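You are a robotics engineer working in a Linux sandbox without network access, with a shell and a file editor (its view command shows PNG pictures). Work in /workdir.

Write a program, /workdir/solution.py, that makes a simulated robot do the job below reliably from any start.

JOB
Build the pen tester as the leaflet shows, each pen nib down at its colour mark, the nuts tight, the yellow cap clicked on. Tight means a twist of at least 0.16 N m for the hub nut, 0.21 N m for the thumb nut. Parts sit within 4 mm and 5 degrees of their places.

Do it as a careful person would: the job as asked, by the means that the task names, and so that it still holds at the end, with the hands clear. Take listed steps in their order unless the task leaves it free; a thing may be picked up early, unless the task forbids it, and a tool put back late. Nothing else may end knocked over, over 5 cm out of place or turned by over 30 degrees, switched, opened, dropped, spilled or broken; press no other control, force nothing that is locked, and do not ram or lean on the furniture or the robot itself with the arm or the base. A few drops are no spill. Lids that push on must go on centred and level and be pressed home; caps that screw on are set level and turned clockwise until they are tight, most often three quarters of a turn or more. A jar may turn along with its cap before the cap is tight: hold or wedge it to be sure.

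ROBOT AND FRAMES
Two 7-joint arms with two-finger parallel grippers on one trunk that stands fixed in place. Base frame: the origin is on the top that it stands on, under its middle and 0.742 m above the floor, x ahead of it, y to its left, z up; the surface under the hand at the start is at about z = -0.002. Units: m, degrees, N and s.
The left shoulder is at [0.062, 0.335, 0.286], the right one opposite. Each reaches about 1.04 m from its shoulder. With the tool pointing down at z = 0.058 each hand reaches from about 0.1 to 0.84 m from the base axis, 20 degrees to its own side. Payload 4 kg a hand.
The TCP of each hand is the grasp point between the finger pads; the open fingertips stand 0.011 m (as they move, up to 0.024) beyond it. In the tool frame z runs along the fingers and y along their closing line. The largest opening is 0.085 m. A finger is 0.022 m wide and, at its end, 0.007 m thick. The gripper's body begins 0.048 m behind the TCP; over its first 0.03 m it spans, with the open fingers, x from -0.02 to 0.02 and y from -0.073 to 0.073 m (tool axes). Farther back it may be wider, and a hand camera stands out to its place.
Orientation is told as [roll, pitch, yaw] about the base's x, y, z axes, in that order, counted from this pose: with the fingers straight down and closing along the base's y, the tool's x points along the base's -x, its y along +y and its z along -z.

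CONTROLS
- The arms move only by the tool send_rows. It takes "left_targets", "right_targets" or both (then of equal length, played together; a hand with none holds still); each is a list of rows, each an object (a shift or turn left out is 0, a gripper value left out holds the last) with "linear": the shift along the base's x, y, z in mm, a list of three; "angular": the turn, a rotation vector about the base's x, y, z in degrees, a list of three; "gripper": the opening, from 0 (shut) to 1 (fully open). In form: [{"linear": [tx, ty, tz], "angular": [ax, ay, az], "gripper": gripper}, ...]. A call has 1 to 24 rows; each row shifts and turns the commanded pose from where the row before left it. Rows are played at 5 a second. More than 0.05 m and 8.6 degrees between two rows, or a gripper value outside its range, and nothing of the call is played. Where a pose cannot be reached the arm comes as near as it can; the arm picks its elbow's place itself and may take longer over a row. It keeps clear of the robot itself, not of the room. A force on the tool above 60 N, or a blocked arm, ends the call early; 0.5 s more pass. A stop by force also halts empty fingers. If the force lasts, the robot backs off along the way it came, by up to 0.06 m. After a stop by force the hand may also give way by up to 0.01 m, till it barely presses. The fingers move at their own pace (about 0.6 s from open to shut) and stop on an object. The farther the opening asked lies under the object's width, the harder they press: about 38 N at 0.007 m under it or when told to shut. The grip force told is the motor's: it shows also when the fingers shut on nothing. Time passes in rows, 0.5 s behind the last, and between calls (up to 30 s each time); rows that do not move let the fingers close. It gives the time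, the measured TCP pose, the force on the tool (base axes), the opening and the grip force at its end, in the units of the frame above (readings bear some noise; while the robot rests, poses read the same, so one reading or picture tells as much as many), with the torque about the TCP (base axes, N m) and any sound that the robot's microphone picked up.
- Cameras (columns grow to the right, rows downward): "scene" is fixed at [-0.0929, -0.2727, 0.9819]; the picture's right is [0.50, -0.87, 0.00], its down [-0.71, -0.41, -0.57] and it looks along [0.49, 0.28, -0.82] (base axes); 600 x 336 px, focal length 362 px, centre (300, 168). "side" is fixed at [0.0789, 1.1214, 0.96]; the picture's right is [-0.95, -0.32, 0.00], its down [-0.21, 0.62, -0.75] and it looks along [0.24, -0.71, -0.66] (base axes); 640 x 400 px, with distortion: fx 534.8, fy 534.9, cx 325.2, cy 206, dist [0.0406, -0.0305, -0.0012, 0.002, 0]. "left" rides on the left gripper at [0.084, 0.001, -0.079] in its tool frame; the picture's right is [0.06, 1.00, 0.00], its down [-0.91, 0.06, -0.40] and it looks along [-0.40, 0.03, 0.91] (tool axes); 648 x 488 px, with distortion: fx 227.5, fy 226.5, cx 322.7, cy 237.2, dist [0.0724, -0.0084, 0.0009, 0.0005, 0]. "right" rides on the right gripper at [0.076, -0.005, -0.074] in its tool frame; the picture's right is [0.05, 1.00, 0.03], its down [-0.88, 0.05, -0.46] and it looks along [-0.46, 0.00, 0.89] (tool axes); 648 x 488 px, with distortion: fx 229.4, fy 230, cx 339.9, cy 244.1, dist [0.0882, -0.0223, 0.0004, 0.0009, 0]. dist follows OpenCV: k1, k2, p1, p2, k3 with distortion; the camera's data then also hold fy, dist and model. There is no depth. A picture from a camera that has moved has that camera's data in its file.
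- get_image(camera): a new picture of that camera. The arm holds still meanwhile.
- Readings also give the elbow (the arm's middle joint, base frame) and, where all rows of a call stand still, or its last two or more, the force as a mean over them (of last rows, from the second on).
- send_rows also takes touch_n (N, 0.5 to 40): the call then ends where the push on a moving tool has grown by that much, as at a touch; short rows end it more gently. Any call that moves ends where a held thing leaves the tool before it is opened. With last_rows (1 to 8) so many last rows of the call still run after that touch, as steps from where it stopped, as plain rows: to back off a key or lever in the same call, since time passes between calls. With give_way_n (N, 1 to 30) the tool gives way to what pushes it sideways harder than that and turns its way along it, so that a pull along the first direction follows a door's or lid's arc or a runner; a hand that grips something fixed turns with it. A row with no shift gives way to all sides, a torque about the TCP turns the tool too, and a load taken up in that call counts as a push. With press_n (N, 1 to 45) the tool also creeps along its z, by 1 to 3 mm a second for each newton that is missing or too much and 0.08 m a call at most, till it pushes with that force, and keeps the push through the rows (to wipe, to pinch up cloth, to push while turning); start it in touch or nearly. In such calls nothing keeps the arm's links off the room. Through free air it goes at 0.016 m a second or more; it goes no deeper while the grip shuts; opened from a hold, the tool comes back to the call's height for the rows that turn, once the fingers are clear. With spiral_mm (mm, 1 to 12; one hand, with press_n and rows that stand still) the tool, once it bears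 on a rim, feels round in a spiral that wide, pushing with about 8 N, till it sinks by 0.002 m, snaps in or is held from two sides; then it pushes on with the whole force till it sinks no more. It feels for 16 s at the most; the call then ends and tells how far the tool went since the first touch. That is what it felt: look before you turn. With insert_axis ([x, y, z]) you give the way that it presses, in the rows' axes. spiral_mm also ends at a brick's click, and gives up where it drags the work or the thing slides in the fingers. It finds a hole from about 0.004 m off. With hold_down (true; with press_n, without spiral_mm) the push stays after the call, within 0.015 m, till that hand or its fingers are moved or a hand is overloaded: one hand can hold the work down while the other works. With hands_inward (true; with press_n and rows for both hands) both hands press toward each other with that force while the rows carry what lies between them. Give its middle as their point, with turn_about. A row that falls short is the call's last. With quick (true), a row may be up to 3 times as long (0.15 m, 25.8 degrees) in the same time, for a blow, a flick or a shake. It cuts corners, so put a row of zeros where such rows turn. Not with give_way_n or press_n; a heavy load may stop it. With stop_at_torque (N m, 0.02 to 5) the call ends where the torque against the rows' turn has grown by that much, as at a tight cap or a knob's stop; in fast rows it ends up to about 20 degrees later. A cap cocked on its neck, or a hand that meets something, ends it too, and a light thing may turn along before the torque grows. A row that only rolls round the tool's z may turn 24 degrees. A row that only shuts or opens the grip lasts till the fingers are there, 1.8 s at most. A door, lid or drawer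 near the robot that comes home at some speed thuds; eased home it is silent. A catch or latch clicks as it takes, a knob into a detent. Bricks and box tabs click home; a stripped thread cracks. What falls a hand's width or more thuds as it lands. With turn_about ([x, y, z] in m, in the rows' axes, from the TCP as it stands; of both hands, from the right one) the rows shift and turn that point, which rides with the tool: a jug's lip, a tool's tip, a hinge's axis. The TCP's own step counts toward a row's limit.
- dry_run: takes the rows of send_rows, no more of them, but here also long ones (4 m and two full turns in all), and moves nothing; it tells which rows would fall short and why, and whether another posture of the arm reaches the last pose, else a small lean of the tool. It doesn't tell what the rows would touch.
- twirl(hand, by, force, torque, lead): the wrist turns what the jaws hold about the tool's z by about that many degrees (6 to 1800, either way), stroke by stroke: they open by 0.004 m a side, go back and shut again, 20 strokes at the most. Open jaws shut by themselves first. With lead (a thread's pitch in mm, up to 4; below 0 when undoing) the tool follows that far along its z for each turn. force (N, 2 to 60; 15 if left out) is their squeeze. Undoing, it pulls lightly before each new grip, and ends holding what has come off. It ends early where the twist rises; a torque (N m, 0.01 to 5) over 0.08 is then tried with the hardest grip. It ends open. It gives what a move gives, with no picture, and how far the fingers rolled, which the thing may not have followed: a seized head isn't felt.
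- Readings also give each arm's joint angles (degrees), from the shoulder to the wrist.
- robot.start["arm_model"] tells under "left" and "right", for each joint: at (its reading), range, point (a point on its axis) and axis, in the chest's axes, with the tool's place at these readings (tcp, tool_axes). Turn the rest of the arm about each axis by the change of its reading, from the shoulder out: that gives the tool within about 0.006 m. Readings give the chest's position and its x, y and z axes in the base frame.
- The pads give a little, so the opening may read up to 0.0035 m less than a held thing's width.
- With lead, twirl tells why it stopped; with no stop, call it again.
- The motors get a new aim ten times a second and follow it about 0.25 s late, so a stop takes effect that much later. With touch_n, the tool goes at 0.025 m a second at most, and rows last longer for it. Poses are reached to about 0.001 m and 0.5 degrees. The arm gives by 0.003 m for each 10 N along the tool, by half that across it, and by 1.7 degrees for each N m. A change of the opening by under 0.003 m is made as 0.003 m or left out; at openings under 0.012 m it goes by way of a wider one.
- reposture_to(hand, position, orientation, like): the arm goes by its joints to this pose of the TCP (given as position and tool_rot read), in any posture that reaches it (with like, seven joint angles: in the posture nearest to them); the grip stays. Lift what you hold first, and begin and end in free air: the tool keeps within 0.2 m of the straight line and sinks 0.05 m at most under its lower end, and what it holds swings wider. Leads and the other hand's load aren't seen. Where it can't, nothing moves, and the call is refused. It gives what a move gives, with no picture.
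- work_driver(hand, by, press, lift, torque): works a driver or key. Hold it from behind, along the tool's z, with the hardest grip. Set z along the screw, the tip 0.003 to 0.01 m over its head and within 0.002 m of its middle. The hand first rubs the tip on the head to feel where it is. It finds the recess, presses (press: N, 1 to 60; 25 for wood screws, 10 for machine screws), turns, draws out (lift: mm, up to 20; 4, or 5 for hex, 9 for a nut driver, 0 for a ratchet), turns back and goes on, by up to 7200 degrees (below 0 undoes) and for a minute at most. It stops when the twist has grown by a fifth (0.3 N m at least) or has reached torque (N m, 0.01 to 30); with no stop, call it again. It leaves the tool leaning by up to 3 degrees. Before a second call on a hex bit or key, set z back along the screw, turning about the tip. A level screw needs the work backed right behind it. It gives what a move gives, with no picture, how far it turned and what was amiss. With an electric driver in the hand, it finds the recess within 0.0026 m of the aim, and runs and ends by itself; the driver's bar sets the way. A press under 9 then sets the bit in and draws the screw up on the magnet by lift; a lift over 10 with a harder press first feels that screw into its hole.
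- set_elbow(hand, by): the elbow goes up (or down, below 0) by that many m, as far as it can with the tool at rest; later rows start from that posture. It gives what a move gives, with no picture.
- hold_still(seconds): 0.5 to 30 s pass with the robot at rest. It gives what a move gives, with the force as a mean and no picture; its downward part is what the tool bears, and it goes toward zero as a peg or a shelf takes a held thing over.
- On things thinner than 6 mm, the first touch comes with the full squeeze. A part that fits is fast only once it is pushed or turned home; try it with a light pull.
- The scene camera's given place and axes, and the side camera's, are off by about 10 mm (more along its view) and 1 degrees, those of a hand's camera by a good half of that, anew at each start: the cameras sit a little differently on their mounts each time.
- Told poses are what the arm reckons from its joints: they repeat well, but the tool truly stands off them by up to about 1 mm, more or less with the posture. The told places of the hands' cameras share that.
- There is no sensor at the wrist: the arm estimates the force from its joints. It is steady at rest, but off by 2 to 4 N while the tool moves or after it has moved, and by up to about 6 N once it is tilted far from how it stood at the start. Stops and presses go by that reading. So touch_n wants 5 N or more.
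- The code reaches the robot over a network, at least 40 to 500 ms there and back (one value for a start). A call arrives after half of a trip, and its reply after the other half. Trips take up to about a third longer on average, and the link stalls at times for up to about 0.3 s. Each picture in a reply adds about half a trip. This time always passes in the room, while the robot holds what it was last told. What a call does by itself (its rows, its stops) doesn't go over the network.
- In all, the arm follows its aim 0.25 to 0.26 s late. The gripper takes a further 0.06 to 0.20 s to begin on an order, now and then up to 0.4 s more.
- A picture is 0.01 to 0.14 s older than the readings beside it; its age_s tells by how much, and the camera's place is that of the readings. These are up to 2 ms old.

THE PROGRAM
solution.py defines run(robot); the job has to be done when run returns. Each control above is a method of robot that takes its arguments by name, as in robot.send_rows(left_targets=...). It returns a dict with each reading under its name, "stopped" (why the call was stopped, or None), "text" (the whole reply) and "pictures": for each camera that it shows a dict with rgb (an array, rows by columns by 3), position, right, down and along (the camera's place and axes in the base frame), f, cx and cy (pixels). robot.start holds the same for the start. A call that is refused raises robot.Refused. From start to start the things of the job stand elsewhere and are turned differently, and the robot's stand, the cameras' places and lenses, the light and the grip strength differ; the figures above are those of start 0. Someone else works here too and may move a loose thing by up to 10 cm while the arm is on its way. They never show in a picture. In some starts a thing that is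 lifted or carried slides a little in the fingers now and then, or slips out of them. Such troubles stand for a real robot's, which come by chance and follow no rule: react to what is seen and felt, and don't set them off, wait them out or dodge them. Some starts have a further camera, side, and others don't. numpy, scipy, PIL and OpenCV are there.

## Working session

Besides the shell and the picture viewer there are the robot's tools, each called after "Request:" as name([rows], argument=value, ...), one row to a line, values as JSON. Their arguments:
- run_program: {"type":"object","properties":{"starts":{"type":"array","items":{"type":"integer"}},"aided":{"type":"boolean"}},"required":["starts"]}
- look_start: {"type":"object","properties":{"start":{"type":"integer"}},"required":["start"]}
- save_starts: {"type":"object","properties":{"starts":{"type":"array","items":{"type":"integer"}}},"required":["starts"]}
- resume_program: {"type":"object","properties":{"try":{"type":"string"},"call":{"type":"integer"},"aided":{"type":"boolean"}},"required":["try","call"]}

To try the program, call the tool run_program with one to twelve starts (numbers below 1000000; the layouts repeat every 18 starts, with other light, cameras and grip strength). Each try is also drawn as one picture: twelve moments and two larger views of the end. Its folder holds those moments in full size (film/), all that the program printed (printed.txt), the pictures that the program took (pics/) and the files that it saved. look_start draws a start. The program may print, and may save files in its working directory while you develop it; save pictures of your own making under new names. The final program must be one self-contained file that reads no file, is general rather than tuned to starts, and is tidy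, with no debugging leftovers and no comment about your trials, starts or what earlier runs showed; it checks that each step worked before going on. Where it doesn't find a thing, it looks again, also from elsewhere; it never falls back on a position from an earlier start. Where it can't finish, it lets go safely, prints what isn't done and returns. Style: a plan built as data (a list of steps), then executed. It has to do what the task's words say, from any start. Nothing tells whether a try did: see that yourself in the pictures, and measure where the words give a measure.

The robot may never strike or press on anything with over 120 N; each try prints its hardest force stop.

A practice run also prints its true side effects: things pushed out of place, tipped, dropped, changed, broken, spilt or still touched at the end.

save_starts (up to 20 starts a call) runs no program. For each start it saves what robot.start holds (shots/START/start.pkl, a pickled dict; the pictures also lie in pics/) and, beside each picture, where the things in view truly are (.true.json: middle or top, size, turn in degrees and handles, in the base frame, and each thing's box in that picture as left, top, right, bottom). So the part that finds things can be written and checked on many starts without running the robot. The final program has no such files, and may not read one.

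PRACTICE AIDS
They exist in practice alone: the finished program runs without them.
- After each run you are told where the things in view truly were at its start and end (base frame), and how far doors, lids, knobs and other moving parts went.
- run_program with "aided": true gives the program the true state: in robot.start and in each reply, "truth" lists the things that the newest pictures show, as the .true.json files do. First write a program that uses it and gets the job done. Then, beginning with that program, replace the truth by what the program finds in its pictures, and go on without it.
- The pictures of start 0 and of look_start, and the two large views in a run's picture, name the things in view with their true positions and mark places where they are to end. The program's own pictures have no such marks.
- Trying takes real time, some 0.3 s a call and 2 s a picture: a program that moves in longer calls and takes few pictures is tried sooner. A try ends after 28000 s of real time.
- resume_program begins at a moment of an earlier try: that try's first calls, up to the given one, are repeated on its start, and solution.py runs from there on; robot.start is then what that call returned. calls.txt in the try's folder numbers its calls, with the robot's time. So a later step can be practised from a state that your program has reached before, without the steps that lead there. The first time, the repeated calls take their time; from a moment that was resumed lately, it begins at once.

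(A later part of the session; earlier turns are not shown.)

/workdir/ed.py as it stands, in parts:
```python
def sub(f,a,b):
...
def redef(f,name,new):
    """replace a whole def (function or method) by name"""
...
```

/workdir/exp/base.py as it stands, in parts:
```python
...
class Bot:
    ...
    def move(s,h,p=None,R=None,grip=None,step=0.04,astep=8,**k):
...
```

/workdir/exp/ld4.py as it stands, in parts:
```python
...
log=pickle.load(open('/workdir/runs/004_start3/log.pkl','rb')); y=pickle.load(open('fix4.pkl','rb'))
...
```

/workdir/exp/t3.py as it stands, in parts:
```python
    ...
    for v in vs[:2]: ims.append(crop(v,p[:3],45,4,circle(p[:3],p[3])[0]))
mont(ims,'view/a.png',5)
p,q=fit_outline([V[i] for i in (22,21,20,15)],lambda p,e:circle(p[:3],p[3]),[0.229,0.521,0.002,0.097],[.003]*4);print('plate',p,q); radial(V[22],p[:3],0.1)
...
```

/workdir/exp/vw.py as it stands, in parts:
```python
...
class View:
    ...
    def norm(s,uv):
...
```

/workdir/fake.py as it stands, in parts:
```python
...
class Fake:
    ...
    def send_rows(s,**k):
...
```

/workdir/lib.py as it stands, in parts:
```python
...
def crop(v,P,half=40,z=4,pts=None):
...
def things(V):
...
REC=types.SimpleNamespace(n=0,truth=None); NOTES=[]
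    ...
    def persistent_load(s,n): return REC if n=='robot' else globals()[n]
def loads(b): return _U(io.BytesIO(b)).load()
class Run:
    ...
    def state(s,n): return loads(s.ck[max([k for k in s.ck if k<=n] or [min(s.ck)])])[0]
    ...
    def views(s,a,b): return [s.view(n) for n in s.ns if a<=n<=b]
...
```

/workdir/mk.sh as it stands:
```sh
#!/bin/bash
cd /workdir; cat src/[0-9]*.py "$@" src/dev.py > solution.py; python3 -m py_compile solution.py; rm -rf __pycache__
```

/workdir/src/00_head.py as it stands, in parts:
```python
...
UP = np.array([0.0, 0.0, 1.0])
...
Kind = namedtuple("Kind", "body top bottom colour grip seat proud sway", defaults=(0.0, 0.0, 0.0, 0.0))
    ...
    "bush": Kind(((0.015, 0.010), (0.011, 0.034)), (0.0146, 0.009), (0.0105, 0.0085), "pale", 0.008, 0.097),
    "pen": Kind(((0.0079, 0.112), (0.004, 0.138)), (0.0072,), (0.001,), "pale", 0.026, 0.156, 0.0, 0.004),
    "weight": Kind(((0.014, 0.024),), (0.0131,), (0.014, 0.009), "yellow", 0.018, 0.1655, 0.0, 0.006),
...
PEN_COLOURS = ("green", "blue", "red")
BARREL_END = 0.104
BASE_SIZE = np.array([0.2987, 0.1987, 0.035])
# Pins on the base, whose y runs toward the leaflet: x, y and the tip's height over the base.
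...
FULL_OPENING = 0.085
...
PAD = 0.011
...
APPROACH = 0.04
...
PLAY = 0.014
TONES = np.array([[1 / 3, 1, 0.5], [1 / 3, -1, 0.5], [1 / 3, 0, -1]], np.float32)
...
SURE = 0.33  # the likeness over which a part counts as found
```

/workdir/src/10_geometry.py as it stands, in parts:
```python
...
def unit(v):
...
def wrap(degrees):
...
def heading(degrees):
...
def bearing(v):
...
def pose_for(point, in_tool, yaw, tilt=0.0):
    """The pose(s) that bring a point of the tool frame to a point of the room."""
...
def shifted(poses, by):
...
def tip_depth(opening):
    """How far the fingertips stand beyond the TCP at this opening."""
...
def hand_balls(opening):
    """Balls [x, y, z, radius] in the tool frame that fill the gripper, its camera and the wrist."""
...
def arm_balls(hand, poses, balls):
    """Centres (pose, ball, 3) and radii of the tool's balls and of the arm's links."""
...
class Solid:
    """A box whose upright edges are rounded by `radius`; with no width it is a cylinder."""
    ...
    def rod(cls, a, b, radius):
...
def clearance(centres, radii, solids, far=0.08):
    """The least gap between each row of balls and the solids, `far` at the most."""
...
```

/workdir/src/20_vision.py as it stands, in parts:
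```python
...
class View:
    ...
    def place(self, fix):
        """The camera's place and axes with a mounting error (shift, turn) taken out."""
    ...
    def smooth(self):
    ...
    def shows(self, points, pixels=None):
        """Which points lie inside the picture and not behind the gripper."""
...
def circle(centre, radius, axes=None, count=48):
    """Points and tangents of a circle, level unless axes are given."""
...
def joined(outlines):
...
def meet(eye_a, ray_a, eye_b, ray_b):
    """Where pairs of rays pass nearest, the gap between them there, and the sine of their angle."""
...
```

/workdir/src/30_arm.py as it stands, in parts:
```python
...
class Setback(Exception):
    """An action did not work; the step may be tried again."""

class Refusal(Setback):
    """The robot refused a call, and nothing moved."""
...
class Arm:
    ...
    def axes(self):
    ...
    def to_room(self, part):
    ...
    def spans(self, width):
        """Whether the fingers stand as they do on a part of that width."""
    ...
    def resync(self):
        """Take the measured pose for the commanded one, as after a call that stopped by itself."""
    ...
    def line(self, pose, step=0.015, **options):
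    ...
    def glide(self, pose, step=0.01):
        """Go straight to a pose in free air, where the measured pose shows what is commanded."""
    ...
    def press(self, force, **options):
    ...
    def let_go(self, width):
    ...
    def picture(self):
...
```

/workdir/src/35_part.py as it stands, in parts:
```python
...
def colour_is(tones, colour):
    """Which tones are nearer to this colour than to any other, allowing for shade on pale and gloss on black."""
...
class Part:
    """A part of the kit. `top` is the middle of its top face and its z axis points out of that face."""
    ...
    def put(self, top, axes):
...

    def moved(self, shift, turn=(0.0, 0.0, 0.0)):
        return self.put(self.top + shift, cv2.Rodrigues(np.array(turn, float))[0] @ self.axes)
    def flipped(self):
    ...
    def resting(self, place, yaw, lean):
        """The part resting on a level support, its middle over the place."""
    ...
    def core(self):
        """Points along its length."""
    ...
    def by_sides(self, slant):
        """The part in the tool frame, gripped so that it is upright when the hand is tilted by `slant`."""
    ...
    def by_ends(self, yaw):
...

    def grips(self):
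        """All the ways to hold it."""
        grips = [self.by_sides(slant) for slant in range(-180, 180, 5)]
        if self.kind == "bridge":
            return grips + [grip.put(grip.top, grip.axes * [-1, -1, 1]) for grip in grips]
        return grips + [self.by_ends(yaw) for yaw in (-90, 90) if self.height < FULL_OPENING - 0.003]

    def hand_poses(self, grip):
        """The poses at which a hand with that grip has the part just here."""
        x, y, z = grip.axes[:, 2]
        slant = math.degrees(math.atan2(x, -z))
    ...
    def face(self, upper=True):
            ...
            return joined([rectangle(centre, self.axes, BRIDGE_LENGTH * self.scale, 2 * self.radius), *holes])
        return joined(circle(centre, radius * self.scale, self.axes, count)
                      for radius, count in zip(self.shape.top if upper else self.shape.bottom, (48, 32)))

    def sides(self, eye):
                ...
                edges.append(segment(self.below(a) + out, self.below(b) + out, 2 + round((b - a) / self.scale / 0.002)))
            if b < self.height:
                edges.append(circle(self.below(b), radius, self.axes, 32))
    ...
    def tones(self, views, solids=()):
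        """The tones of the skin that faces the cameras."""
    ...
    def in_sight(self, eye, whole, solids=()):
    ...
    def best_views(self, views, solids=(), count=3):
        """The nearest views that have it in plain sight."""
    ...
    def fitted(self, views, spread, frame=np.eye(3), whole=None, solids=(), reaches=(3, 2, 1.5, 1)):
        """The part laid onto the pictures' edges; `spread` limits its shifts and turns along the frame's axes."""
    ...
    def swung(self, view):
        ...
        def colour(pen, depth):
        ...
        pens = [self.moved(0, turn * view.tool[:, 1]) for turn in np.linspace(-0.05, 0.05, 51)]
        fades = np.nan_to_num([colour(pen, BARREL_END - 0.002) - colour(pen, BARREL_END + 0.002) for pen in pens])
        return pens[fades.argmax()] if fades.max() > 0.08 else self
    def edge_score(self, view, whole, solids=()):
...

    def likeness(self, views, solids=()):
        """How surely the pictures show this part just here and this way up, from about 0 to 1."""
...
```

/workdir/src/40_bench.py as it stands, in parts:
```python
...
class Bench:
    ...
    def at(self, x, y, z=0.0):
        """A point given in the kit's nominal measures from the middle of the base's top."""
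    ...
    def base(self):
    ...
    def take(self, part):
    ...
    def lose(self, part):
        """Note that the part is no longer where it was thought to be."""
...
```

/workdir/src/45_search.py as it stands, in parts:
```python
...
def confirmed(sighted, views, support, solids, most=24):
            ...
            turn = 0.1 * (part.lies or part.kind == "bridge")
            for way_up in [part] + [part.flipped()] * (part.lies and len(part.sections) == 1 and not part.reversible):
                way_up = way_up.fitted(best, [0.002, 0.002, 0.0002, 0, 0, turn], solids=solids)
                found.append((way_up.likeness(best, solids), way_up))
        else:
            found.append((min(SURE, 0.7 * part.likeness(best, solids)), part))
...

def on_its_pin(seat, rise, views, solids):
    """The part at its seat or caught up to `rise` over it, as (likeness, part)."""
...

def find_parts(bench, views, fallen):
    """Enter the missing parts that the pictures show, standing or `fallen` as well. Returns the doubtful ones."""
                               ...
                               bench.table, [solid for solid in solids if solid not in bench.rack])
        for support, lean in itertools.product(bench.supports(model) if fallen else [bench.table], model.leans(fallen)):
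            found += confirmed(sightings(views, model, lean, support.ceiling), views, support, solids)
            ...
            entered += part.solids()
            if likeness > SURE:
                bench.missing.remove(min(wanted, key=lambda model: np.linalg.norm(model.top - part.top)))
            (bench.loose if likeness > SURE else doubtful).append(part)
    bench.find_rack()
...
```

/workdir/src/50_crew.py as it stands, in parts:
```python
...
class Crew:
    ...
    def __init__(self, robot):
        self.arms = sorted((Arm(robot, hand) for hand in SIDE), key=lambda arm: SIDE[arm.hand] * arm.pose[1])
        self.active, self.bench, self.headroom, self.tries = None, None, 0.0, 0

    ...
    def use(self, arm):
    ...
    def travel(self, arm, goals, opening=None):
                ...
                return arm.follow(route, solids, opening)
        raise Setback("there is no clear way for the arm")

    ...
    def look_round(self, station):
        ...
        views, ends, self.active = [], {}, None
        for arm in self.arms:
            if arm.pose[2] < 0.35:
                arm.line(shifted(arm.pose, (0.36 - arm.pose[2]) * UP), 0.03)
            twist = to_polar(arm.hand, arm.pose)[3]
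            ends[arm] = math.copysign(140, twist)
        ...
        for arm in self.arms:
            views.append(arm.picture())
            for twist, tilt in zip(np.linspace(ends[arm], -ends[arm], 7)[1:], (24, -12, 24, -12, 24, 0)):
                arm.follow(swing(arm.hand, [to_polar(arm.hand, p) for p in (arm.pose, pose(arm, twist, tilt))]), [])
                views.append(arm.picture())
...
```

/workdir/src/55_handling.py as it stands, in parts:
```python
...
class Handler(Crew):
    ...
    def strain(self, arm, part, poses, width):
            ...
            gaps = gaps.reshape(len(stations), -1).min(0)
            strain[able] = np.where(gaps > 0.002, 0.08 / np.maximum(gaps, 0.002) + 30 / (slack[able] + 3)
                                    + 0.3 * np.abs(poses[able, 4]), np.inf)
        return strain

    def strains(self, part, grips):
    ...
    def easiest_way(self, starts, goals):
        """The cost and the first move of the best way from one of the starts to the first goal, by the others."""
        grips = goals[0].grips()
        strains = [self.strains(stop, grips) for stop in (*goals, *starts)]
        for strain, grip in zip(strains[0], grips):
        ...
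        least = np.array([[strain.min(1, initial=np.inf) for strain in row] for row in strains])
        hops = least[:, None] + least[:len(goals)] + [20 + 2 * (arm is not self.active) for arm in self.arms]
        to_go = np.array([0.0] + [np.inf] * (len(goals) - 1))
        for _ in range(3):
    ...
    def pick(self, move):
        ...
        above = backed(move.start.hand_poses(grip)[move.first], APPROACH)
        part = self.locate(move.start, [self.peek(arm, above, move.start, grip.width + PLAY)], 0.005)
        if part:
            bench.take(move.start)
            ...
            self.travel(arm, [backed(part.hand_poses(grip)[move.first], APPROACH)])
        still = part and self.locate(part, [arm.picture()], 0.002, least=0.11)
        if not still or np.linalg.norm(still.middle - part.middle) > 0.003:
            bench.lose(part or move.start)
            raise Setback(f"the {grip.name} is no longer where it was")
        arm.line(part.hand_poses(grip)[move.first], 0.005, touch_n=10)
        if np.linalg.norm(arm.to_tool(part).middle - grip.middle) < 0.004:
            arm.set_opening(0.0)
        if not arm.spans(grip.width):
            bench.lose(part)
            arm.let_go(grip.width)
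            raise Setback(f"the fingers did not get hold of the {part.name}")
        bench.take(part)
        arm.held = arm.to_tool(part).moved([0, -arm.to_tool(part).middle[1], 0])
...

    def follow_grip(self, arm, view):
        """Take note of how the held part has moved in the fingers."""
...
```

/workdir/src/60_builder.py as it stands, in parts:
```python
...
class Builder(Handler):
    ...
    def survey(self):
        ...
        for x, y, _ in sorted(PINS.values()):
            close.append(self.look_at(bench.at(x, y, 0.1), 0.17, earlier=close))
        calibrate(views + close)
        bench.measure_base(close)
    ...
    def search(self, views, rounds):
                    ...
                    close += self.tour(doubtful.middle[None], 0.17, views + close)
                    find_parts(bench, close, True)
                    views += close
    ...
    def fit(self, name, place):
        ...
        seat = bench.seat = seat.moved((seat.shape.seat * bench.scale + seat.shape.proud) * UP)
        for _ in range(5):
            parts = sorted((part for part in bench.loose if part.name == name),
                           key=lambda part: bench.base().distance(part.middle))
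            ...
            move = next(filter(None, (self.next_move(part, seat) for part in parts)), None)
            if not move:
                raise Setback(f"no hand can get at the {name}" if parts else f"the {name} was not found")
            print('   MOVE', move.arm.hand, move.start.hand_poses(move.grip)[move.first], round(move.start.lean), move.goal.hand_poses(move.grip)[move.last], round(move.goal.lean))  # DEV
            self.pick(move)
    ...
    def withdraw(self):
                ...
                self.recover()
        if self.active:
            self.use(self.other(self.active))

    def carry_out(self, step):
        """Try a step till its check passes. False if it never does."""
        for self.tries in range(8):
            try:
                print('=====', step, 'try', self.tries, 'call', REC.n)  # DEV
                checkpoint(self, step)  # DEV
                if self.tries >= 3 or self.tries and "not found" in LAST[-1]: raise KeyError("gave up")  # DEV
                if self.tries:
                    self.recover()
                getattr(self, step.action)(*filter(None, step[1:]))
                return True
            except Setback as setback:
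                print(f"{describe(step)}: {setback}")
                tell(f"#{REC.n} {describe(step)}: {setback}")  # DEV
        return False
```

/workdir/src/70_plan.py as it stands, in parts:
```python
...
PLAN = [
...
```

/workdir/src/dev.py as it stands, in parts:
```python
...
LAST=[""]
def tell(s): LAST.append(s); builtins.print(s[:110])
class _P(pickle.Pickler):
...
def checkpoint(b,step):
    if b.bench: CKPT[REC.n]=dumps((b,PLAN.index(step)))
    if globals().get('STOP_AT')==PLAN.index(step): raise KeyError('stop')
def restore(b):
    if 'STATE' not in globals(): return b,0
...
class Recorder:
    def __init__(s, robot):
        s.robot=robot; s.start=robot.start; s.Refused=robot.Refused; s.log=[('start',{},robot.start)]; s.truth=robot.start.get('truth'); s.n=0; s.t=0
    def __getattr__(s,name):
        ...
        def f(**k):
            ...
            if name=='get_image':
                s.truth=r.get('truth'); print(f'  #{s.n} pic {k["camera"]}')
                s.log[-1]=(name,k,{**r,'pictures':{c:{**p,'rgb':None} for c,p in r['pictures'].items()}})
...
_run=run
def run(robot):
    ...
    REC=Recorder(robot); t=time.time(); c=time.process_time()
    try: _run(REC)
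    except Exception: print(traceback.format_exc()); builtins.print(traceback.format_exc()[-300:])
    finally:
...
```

```bash
cd /workdir && cat ed.py && cp -r src exp/src017 && cat > p3.py <<'E'
from ed import *
sub('00','Kind(((0.0079, 0.112), (0.004, 0.138))','Kind(((0.0079, 0.1075), (0.005, 0.138))')
sub('00','BARREL_END = 0.104\n','BARREL = (0.005, 0.104)  # the depths between which a pen shows its colour\n')
sub('35','colour(pen, BARREL_END - 0.002) - colour(pen, BARREL_END + 0.002)','colour(pen, BARREL[1] - 0.002) - colour(pen, BARREL[1] + 0.002)')
sub('30','''class Refusal(Setback):''','''class Impasse(Setback):
    """Something stands in the job's way that another try will hardly mend."""


class Refusal(Setback):''')
redef('35','grips','''    def grips(self):
        """All the ways to hold it, each with how far it then is off the middle of the pads."""
        grips = [self.by_sides(slant) for slant in range(-180, 180, 5)]
        if self.kind == "bridge":
            grips += [grip.put(grip.top, grip.axes * [-1, -1, 1]) for grip in grips]
        elif self.height < FULL_OPENING - 0.003:
            grips += [self.by_ends(yaw) for yaw in (-90, 90)]
        return [(grip.moved([off, 0, 0]), abs(off)) for grip in grips for off in (0, -0.004, 0.004, -0.007, 0.007)
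                if not off or abs(grip.axes[0, 2]) < 0.2]
''')
sub('35','''    def likeness(self''','''    def reversed_in(self, views):
        """Whether the pictures show its blind bore at the other end."""
        shifts, votes = 0.0006 * np.array(list(itertools.product((-1, 0, 1), repeat=3))), 0.0
        for view, radius, side in itertools.product(views, self.shape.bottom[len(self.shape.top):], (-1, 1)):
            end = self.middle + side * (self.top - self.middle)
            points, tangents = circle(end, radius * self.scale, self.axes)
            facing = max(0.0, side * unit(view.eye - end) @ self.axes[:, 2] - 0.25) * view.shows(points).all()
            votes += side * facing * (view.edge_score(points + shifts[:, None], tangents).max() - 0.22)
        return votes > 0.015

    def likeness(self''')
sub('45','''            for way_up in [part] + [part.flipped()] * (part.lies and len(part.sections) == 1 and not part.reversible):
                way_up = way_up.fitted(best, [0.002, 0.002, 0.0002, 0, 0, turn], solids=solids)
                found.append((way_up.likeness(best, solids), way_up))
''','''            part = part.fitted(best, [0.002, 0.002, 0.0002, 0, 0, turn], solids=solids)
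            wrong = part.reversed_in(part.best_views(views, solids, 8 if part.lies else 3))
            found.append((part.likeness(best, solids), part.flipped() if wrong else part))
''')
sub('45','''def on_its_pin(''','''def barrels(view, colour):
    """The rays to both ends of each long patch of that colour in the picture."""
    mask = colour_is(np.log(view.smooth[::2, ::2] + 8) @ TONES - view.table_tone, colour).astype(np.uint8)
    mask = cv2.morphologyEx(mask, cv2.MORPH_CLOSE, np.ones((5, 5)))
    for contour in cv2.findContours(mask, cv2.RETR_EXTERNAL, cv2.CHAIN_APPROX_SIMPLE)[0]:
        centre, sides, turn = cv2.minAreaRect(2 * contour)
        if 10 < 2.5 * min(sides) < max(sides):
            along = max(sides) / 2 * heading(turn + 90 * (sides[0] < sides[1]))[:2]
            yield view.rays(np.array([centre - along, centre + along])) @ view.place(view.fix)[1].T


def toppled_pens(views, model, solids):
    """The pen at any slant, from where two pictures show the ends of its barrel, as (likeness, part)."""
    start, end = model.scale * np.array(BARREL)
    patches, guesses, found = [(view.eye, rays) for view in views for rays in barrels(view, model.colour)], [], []
    for (first, (eye, rays)), way in itertools.product(itertools.combinations(patches, 2), (1, -1)):
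        ends, gaps, angles = meet(*first, eye, rays[::way])
        miss = np.abs(gaps).sum() + abs(np.linalg.norm(ends[0] - ends[1]) - end + start)
        if angles.min() > 0.2 and miss < 0.015:
            guesses.append((miss, ends))
    for _, ends in sorted(guesses, key=lambda guess: guess[0])[:6]:
        for axis in unit(ends - ends[::-1]):
            pen = model.along(ends.mean(0) + axis * (start + end) / 2, axis)
            best = pen.best_views(views, solids, 4)
            if len(best) > 1:
                pen = pen.fitted(best, [0.003] * 3 + [0.05] * 3, solids=solids, reaches=(6, 4, 3, 2, 1.5, 1))
                found.append((pen.likeness(best, solids), pen.along(pen.top, pen.axes[:, 2])))
    return found


def on_its_pin(''')
sub('35','''    def moved(self''','''    def along(self, top, axis):
        return self.put(top, Solid.rod(top, top + axis, 0).axes)

    def moved(self''')
sub('45','''def find_parts(bench, views, fallen):''','''def find_parts(bench, views, fallen, sure=SURE):''')
sub('45','''        for support, lean in''','''            found += toppled_pens(views, model, solids) if fallen else []
        for support, lean in''')
sub('45','''            if likeness > SURE:
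''','''            if likeness > sure:
''')
sub('45','(bench.loose if likeness > SURE else','(bench.loose if likeness > sure else')
sub('50','self.active, self.bench, self.headroom, self.tries = None, None, 0.0, 0','self.active, self.bench, self.headroom, self.tries, self.dead_ends = None, None, 0.0, 0, []')
sub('50','''        raise Setback("there is no clear way for the arm")''','''        self.dead_ends += list(goals[:1])
        raise Setback("there is no clear way for the arm")''')
sub('55','''            strain[able] = np.where(gaps > 0.002, 0.08 / np.maximum(gaps, 0.002) + 30 / (slack[able] + 3)
                                    + 0.3 * np.abs(poses[able, 4]), np.inf)
        return strain
''','''            shut = hand_balls(width)
            centres, radii = arm_balls(arm.hand, poses[able], shut[shut[:, 3] < 0.007])
            strain[able] = np.where((gaps > 0.002) & (clearance(centres, radii, higher, 0.001) > 0),
                                    0.08 / np.maximum(gaps, 0.002) + 30 / (slack[able] + 3)
                                    + 0.3 * np.abs(poses[able, 4]), np.inf)
        for dead_end in self.dead_ends:
            strain += 40 * (np.abs(wrap(poses - dead_end)) < [0.05, 0.05, 0.2, 25, 15]).all(1)
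        return strain
''')
sub('55','''        grips = goals[0].grips()
''','''        grips, offsets = zip(*goals[0].grips())
''')
sub('55','''        hops = least[:, None] + least[:len(goals)] + [20 + 2 * (arm is not self.active) for arm in self.arms]
''','''        hops = (least[:, None] + least[:len(goals)] + 2000 * np.array(offsets)[:, None]
                + [20 + 2 * (arm is not self.active) for arm in self.arms])
''')
sub('55','''        part = self.locate(move.start, [self.peek(arm, above, move.start, grip.width + PLAY)], 0.005)
''','''        views = [self.peek(arm, above, move.start, grip.width + PLAY)]
        part = self.locate(move.start, views, 0.005)
''')
sub('55','''        still = part and self.locate(part, [arm.picture()], 0.002, least=0.11)
''','''            views.append(arm.picture())
        still = part and self.locate(part, views[1:], 0.002, least=0.11)
''')
sub('55','''        arm.line(part.hand_poses(grip)[move.first], 0.005, touch_n=10)
''','''        if part.reversed_in(views):
            bench.loose[-1] = part.flipped()
            raise Setback(f"the {part.name} has its bore at the other end")
        arm.line(part.hand_poses(grip)[move.first], 0.005, touch_n=10)
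''')
sub('55','''            bench.lose(part)
            arm.let_go(grip.width)
''','''            bench.lose(part)
            self.dead_ends.append(arm.pose)
            arm.let_go(grip.width)
''')
sub('55','''    def follow_grip(''','''    def roll_clear(self, part):
        """Roll a lying part away from what it rests against, with a stroke of the closed fingertips over its back."""
        solids, crest, options = self.bench.solids(part), part.middle + part.radius * UP, []
        away = max(heading(part.yaw + np.array([-90, 90])),
                   key=lambda way: clearance(part.core() + 0.025 * way, np.zeros(len(part.core())),
                                             [solid for solid in solids if solid.ceiling > part.lowest + 0.003]))
        for arm, turn, lead in itertools.product(self.arms, (0, 180), np.arange(-0.006, 0.0061, 0.001)):
            first = pose_for(crest + lead * away, tip_depth(0) * UP, bearing(away) + turn)
            stroke = np.array([shifted(first, share * 2 * (PAD - 0.002 - lead) * away + height * UP)
                               for share, height in ((0, APPROACH), (0, 0), (1, 0), (1, APPROACH))])
            gap = self.gaps(arm, stroke, hand_balls(0), solids).min()
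            if gap > 0.0003:
                options.append((lead - 1.2 * min(gap, 0.002) - 0.01 * gap, arm, stroke))
        if not options:
            raise Impasse(f"no hand can get at the {part.name}")
        _, arm, stroke = min(options, key=lambda option: option[0])
        self.use(arm)
        self.travel(arm, stroke[:1], 0.0)
        arm.line(shifted(stroke[1], -0.003 * UP), 0.003, touch_n=6)
        arm.press(5)
        arm.line(shifted(arm.pose, (stroke[2] - stroke[1])[:3]), 0.002, press_n=5)
        arm.resync()
        arm.glide(stroke[3], 0.005)
        rolled = part.moved((stroke[2] - stroke[1])[:3] / 2)
        self.bench.lose(part)
        seen = self.locate(rolled, [self.peek(arm, arm.pose, rolled, 2 * part.radius + PLAY)], 0.008)
        if seen:
            self.bench.missing.pop()
            self.bench.loose.append(seen)

    def follow_grip(''')
sub('60','''            close.append(self.look_at(bench.at(x, y, 0.1), 0.17, earlier=close))
''','''            close += self.tour(bench.at(x, y, 0.1)[None], 0.17, close)
''')
sub('60','find_parts(bench, close, True)','find_parts(bench, close, True, 0.75 * SURE if (reach, distance) == rounds[-1] else SURE)')
redef('60','recover','''    def empty_hands(self):
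        """Put down what a hand still holds, or note that it has been dropped."""
        for arm in self.arms:
            if arm.held and arm.spans(arm.held.width):
                self.set_aside(arm)
            elif arm.held:
                self.bench.missing.append(arm.to_room(arm.held))
                arm.let_go(arm.held.width)
''')
sub('60','''        for _ in range(5):
            parts = sorted(''','''        for _ in range(9):
            if any(part.name == name for part in bench.missing):
                self.search([], [(0.1, 0.24), (0.25, 0.28), (np.inf, 0.33), (np.inf, 0.27)])
            parts = sorted(''')
sub('60','''            if not move:
                raise Setback(f"no hand can get at the {name}" if parts else f"the {name} was not found")
''','''            if not move and parts and parts[0].lies:
                self.roll_clear(parts[0])
                continue
            if not move:
                raise Impasse(f"no hand can get at the {name}" if parts else f"the {name} was not found")
''')
sub('60','''        for arm in self.arms:
            if arm.held:
                self.recover()
        if self.active:''','''        if self.active:''')
redef('60','carry_out','''    def carry_out(self, step):
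        """Try a step till its check passes. False if it never does."""
        impasses, self.dead_ends = 0, []
        for self.tries in range(12):
            try:
                print('=====', step, 'try', self.tries, 'call', REC.n)  # DEV
                if checkpoint(self, step): return True  # DEV
                self.empty_hands()
                getattr(self, step.action)(*filter(None, step[1:]))
                return True
            except (Setback, ValueError, IndexError, cv2.error) as setback:
                print(f"{describe(step)}: {setback}")
                tell(f"#{REC.n} {describe(step)}: {setback}", setback)  # DEV
                impasses += isinstance(setback, Impasse)
                if impasses == 2:
                    break
        return False
''')
E
python3 p3.py && cat res.py t2.py
```

```text
def sub(f,a,b):
    import glob
    f=glob.glob(f'/workdir/src/{f}*')[0] if '/' not in f else f
    s=open(f).read(); assert s.count(a)==1,(f,a,s.count(a)); open(f,'w').write(s.replace(a,b))
def redef(f,name,new):
    """replace a whole def (function or method) by name"""
    import glob,re
    f=glob.glob(f'/workdir/src/{f}*')[0]; L=open(f).read().split('\n')
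    i=[k for k,l in enumerate(L) if re.match(rf'\s*def {name}\(',l)]; assert len(i)==1,(name,i); i=i[0]
    ind=len(L[i])-len(L[i].lstrip()); j=i+1
    while j<len(L) and (not L[j].strip() or len(L[j])-len(L[j].lstrip())>ind): j+=1
    while not L[j-1].strip(): j-=1
    if not new: j+=1+(ind==0)
    open(f,'w').write('\n'.join(L[:i]+(new.strip('\n').split('\n') if new else [])+L[j:]))
"""res.py RUN CALL : build solution.py that resumes from that checkpoint"""
import sys,pickle,zlib,base64,os
ck=pickle.load(open(f'runs/{sys.argv[1]}/ckpt.pkl','rb'))
open('/tmp/state.py','w').write(f"STATE={base64.b64encode(zlib.compress(ck[int(sys.argv[2])]))!r}\n"+''.join(a+'\n' for a in sys.argv[3:]))
os.system('./mk.sh /tmp/state.py')
import lib
from lib import *
for s in map(int,sys.argv[1:]):
    log=pickle.load(open(f'runs/012_start{s}/log.pkl','rb'))
    b=Builder(types.SimpleNamespace(start=log[0][2])); B=b.bench=pickle.load(open(f'cache/B{s}.pkl','rb')); b.surveyed=True; print('==',s)
    out=[]; lib.print=lambda *a:out.append(a[1])
    for st in PLAN:
        if st.action=='read_marks':
            B.places.update({f'{c} mark':Part('hole',B.scale,B.at(x,0,.087)) for c,x in zip(PEN_COLOURS,(.059,-.04,-.078))})
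        if st.action!='fit': continue
        m=B.mouth(st.place); seat=Part(st.part,B.scale,[*m.top[:2],B.origin[2]+KINDS[st.part if 'pen' not in st.part else 'pen'].seat*B.scale],B.axes)
        line=st.part+':'
        for k in range(5):
            t=time.time(); parts=sorted((p for p in B.loose if p.name==st.part),key=lambda p:B.base().distance(p.middle))
            mv=next(filter(None,(b.next_move(p,seat) for p in parts)),None)
            if not mv: line+=' NONE'; B.built[st.place,seat.kind]=seat; break
            b.active=mv.arm
            line+=f' {mv.arm.hand[0]} s{180-mv.grip.lean:.0f} c{out[-1]:.0f}'+(f' t{time.time()-t:.0f}' if time.time()-t>2 else ''); B.take(mv.start)
            if mv.goal is seat: B.built[st.place,seat.kind]=seat; break
            B.loose.append(mv.goal); line+=f' {mv.start.middle[:2].round(2)}->{mv.goal.middle[:2].round(2)} L{mv.goal.lean:.0f}'
        print(line,end=' | ')
    print()
```

```bash
cd /workdir && cat > p4.py <<'E'
from ed import *
sub('60','''                self.search([], [(0.1, 0.24), (0.25, 0.28), (np.inf, 0.33), (np.inf, 0.27)])
''','''                self.search([], [(0.1, 0.24), (0.25, 0.28), (np.inf, 0.33), (np.inf, 0.27)])
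            if any(part.name == name for part in bench.missing):
                raise Impasse(f"the {name} was not found")
''')
sub('60','if not move and parts and parts[0].lies:','if not move and parts[0].lies:')
sub('60','''raise Impasse(f"no hand can get at the {name}" if parts else f"the {name} was not found")''','''raise Impasse(f"no hand can get at the {name}")''')
sub('dev','''def tell(s): LAST.append(s); builtins.print(s[:110])''','''class GaveUp(BaseException): pass
def tell(s,e=None):
    LAST.append(s)
    if not (DROP and 'slipped' in s): builtins.print(s[:110])
    if e and not isinstance(e,Setback): print(traceback.format_exc())
    if isinstance(e,Impasse): raise GaveUp()
DROP=globals().get('DROP'); SKIP=set()
if DROP:
    _carry=Builder.carry_out; _pick=Builder.pick
    def carry(b,step):
        try: return _carry(b,step)
        except GaveUp:
            print('   TRUTH',[(t['name'],t['centre'],t['tilt']) for t in REC.things.values()])
            if step.part in('bearing','plate','pillar','bridge',None): raise
            SKIP.add(step.part if step.part=='hub nut' else step.place); b.bench.missing=[]; b.headroom=0; return True
    def pick(b,move):
        REC.drop=RNG[0].uniform(0,1.1)*np.linalg.norm(move.goal.top-move.start.top) if RNG[0].random()<DROP.get(move.start.kind,0)*(b.tries<3) else None
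        REC.b=b; _pick(b,move)
    Builder.carry_out=carry; Builder.pick=pick; RNG=[]''')
sub('dev','''    if globals().get('STOP_AT')==PLAN.index(step): raise KeyError('stop')
''','''    if globals().get('STOP_AT')==PLAN.index(step): raise GaveUp()
    if b.tries>=7: raise GaveUp()
    REC.things={}
    return DROP and (step.action in('tighten','click') or step.part in SKIP or step.place in SKIP)
''')
sub('dev','s.n=0; s.t=0','s.n=0; s.t=0; s.drop=None; s.things={}')
sub('dev','''            s.n+=1
''','''            s.n+=1
            if s.drop is not None and name=='send_rows' and len(k)==1 and s.b.move.arm.held and s.b.move.arm.hand+'_targets' in k:
                rows=[*k.values()][0]
                for i,row in enumerate(rows[:18]):
                    s.drop-=np.linalg.norm(row.get('linear',[0]))/1000
                    if s.drop<0:
                        rows[:]=(rows+[{},{},{},{},{}])[:i+6]; row['gripper']=(s.b.move.arm.held.width+0.014)/0.085; rows[i+3]['gripper']=0.0
                        s.robot.send_rows(**k); rows[:]=[{'gripper':0.0}]; s.drop=None; print('   FORCED'); break
''')
sub('dev','''s.truth=r.get('truth'); print(''','''s.truth=r.get('truth'); s.things.update({(t['name'],*np.round(t['centre'],2)):t for t in s.truth or [] if t['tilt']>5}); print(''')
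sub('dev','''    try: _run(REC)
    except Exception:''','''    if DROP: RNG.append(np.random.default_rng(int(abs(sum(robot.start['left_position'])+sum(robot.start['pictures']['left']['position']))*1e6)))
    try: _run(REC)
    except GaveUp: builtins.print('gave up')
    except Exception:''')
E
python3 p4.py && ./mk.sh && cat > tmp.py <<'E'
from lib import *
R=Run('017_start41'); b=R.state(694); B=b.bench
B.missing=[Part('red pen',B.scale,B.origin)]
V=R.views(694,712); t=time.time()
print([(round(l,2),p.middle,round(p.lean),round(p.yaw)) for l,p in toppled_pens(V,B.missing[0],B.solids())][:4],time.time()-t)
find_parts(B,V,True); print(time.time()-t)
p=[p for p in B.loose if p.kind=='pen'][0]; B.seat=B.seat.moved(0)
print(b.next_move(p,B.seat),time.time()-t)
for d in (.005,.01,.015,.02,.03):
    B.take(p); q=p.moved([-d,0,0]); mv=b.next_move(q,B.seat); print(d,mv and (mv.arm.hand,q.hand_poses(mv.grip)[mv.first],mv.goal.hand_poses(mv.grip)[mv.last]))
R=Run('017_start42'); b=R.state(185); B=b.bench
p=[p for p in B.loose if p.kind=='cap'][0]; t=time.time()
mv=b.next_move(p,B.seat); print(p.middle,(p.middle-B.origin)@B.axes,B.base().half,mv and (mv.arm.hand,p.hand_poses(mv.grip)[mv.first],mv.goal.hand_poses(mv.grip)[mv.last]),time.time()-t)
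E
python3 tmp.py
```

```text
[] 0.21462535858154297
   cand red pen 0.33 [0.4777 0.1296 0.0076] 90 True True
9.664034605026245Traceback (most recent call last):
  File "/workdir/tmp.py", line 8, in <module>
    print(b.next_move(p,B.seat),time.time()-t)
          ~~~~~~~~~~~^^^^^^^^^^
  File "/workdir/src/55_handling.py", line 49, in next_move
    cost, move = self.easiest_way(starts, [seat])
                 ~~~~~~~~~~~~~~~~^^^^^^^^^^^^^^^^
  File "/workdir/src/55_handling.py", line 59, in easiest_way
    strains = [self.strains(stop, grips) for stop in (*goals, *starts)]
               ~~~~~~~~~~~~^^^^^^^^^^^^^
  File "/workdir/src/55_handling.py", line 42, in strains
    strain = np.array([self.strain(arm, part, np.concatenate(poses), width) for arm in self.arms])
                       ~~~~~~~~~~~^^^^^^^^^^^^^^^^^^^^^^^^^^^^^^^^^^^^^^^^^
  File "/workdir/src/55_handling.py", line 33, in strain
    for dead_end in self.dead_ends:
                    ^^^^^^^^^^^^^^
AttributeError: 'Builder' object has no attribute 'dead_ends'
```

```bash
cd /workdir && sed -i 's/^def loads(b): return _U(io.BytesIO(b)).load()/Builder.dead_ends=[]\ndef loads(b): return _U(io.BytesIO(b)).load()/' lib.py && cp tmp.py t7.py && cat > tmp.py <<'E'
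from lib import *
R=Run('017_start41'); b=R.state(694); B=b.bench
V=R.views(694,712)
p=Part('red pen',B.scale,B.origin).resting(np.array([0.4777,0.1296,B.level]),-83,90)
ims=[]
for v in V[:4]:
    m=colour_is(np.log(v.smooth+8)@TONES-v.table_tone,'red')
    q=p.fitted([v],[.002,.002,0,0,0,.1])
    print(v.n,len(list(barrels(v,'red'))),q.edge_score(v,True),colour_is(q.tones([v]),'red').mean())
    a=crop(v,p.middle,80,2,q.in_sight(v.eye,True)[0]); v.rgb[m]=(0,0,255); ims.append(np.vstack([a,crop(v,p.middle,80,2)]))
cv2.imwrite('view/a.png',np.hstack(ims))
P=[(v.eye,r) for v in V for r in barrels(v,'red')]
for a,b in list(itertools.combinations(P,2))[:6]:
    for w in (1,-1):
        e,g,an=meet(*a,b[0],b[1][::w]); print(e.ravel(),g,an)
E
python3 tmp.py
```

```text
698 2 0.3187565803527832 0.75
700 0 0.3047141418457031 0.75
702 0 0.35929786457734947 0.5833333333333334
706 1 0.37348272861578524 0.75
[0.4059 0.25   0.3066 0.4059 0.25   0.3066] [0. 0.] [0.5807 0.5671]
[0.4059 0.25   0.3066 0.4059 0.25   0.3066] [0. 0.] [0.5618 0.5944]
[0.458  0.1473 0.1024 0.4636 0.1112 0.0879] [-0.0494 -0.042 ] [0.348  0.3295]
[0.4797 0.1046 0.0175 0.4435 0.1595 0.164 ] [-0.0159 -0.0641] [0.2884 0.4079]
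[0.4818 0.1004 0.0091 0.4832 0.0639 0.0135] [-0.0066 -0.0029] [0.4416 0.4517]
[ 0.4949  0.0747 -0.042   0.4699  0.0959  0.0639] [ 0.0258 -0.028 ] [0.3963 0.5037]
[0.3601 0.2093 0.2025 0.3602 0.1996 0.2009] [-0.0023  0.0062] [0.7891 0.77  ]
[0.3592 0.2085 0.2005 0.3621 0.2017 0.2053] [ 0.0146 -0.0106] [0.7788 0.7867]
[0.3456 0.1964 0.1696 0.3451 0.183  0.1661] [0.0741 0.0844] [0.8274 0.8186]
[0.3462 0.1969 0.1709 0.3457 0.1837 0.1675] [0.0955 0.0629] [0.8203 0.8293]
[ 0.7132  0.0613 -0.4092  0.6333  0.013  -0.2567] [0.0217 0.0183] [0.1105 0.147 ]
[ 0.8227  0.0147 -0.5986  0.5032  0.0994 -0.0371] [0.0887 0.0012] [0.054  0.2213]
```

View /workdir/view/a.png

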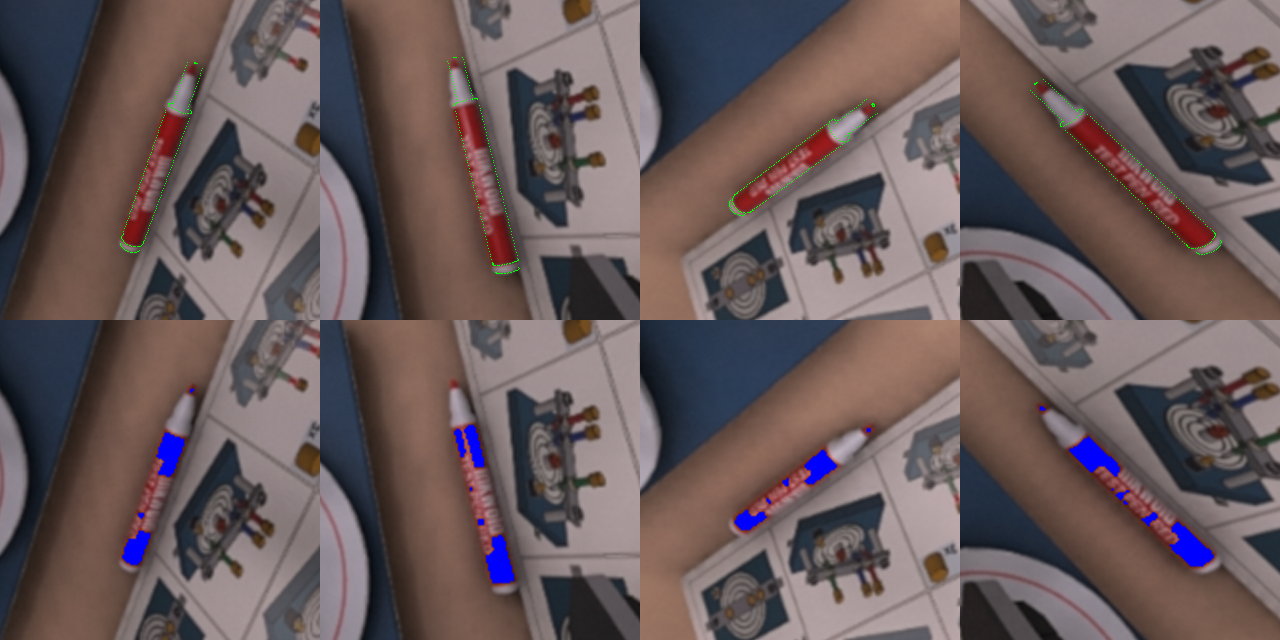

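```bash
cd /workdir && cat > p5.py <<'E'
from ed import *
sub('00','Kind(((0.0079, 0.1075), (0.005, 0.138)), (0.0072,), (0.001,), "pale", 0.026, 0.156, 0.0, 0.004)','Kind(((0.0079, 0.1075), (0.006, 0.124), (0.003, 0.138)), (0.0072,), (), "pale", 0.026, 0.156, 0.0, 0.004)')
sub('35','if b < self.height:','if a == 0 and b < self.height:')
sub('35','''        return joined(circle(centre, radius * self.scale, self.axes, count)
                      for radius, count in zip(self.shape.top if upper else self.shape.bottom, (48, 32)))''','''        return joined([circle(centre, radius * self.scale, self.axes, count) for radius, count
                       in zip(self.shape.top if upper else self.shape.bottom, (48, 32))] or [np.zeros((2, 0, 3))])''')
redef('45','barrels','''def barrels(view, colour):
    """The eye and the rays to both ends of each long patch of that colour, which print may cut in two."""
    mask = colour_is(np.log(view.smooth + 8) @ TONES - view.table_tone, colour).astype(np.uint8)
    blobs = cv2.findContours(cv2.morphologyEx(mask, cv2.MORPH_OPEN, None), cv2.RETR_EXTERNAL, cv2.CHAIN_APPROX_SIMPLE)[0]
    for pair in itertools.combinations_with_replacement(sorted(blobs, key=cv2.contourArea)[-5:], 2):
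        centre, sides, turn = cv2.minAreaRect(np.concatenate(pair))
        if 3 * min(sides) < max(sides) < 11 * min(sides):
            along = max(sides) / 2 * heading(turn + 90 * (sides[0] < sides[1]))[:2]
            yield view.eye, view.rays(np.array([centre - along, centre + along])) @ view.place(view.fix)[1].T
''')
sub('45','''    patches, guesses, found = [(view.eye, rays) for view in views for rays in barrels(view, model.colour)], [], []
''','''    patches, guesses, found = [patch for view in views[-30:] for patch in barrels(view, model.colour)], [], []
''')
E
python3 p5.py; python3 t7.py
```

```text
[(np.float64(0.25), array([0.482 , 0.1015, 0.0054]), 88, -262), (np.float64(0.4), array([0.4775, 0.1281, 0.0071]), 92, -82), (np.float64(0.24), array([0.4829, 0.0964, 0.0044]), 87, -262), (np.float64(0.4), array([0.4773, 0.1284, 0.0074]), 92, -82)] 2.8638057708740234
   cand red pen 0.4 [0.4772 0.1286 0.0077] 92 True True
   cand red pen 0.4 [0.4773 0.1284 0.0074] 92 False False
   cand red pen 0.4 [0.4771 0.1288 0.008 ] 92 False False
   cand red pen 0.4 [0.4775 0.1281 0.0071] 92 False False
   cand red pen 0.4 [0.4776 0.128  0.0069] 92 False False
   cand red pen 0.39 [0.4779 0.1276 0.0063] 92 False False
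   cand red pen 0.37 [0.4775 0.1297 0.0077] 90 False False
   cand red pen 0.28 [0.4785 0.1239 0.0077] 90 False False
   cand red pen 0.25 [0.4817 0.1017 0.0057] 88 False False
   cand red pen 0.25 [0.4805 0.1008 0.0089] 91 False False
15.680856227874756
   move total inf
None 20.568722009658813
   move total inf
0.005 None
   move total inf
0.01 None
   move total inf
0.015 None
   move total 123.6
0.02 ('left', array([ 0.4588,  0.1165,  0.0271, 97.86  ,  8.3594]), array([  0.5051,   0.5521,   0.0275, -60.    ,  10.    ]))
   move total 100.7
0.03 ('left', array([ 0.4494,  0.1124,  0.0255, 97.86  , -1.6406]), array([  0.503 ,   0.5557,   0.0259, -60.    ,   0.    ]))
   move total 59.2
[0.2639 0.422  0.0028] [-0.1333 -0.1064 -0.0258] [0.143  0.0951 0.0168] ('left', array([  0.2613,   0.4227,   0.0271, -15.    ,  10.    ]), array([  0.2816,   0.2058,   0.0885, -65.478 ,  10.    ])) 0.36307382583618164
```

```bash
cd /workdir && python3 - <<'E'
from ed import *
sub('45','''                found.append((pen.likeness(best, solids), pen.along(pen.top, pen.axes[:, 2])))''','''                axis = unit(pen.axes[:, 2] * [1, 1, abs(pen.lean - 90) > 4])
                found.append((pen.likeness(best, solids), pen.along(pen.middle + axis * pen.height / 2, axis)))''')
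E
echo 'DROP={"bearing":.3,"wheel":.4,"plate":.3,"cap":.4,"hub nut":.4,"pillar":.25,"bridge":.3,"thumb nut":.3,"bush":.35,"pen":.55,"weight":.4}' > exp/drop.py && ./mk.sh exp/drop.py
```

```text
(no output)
```

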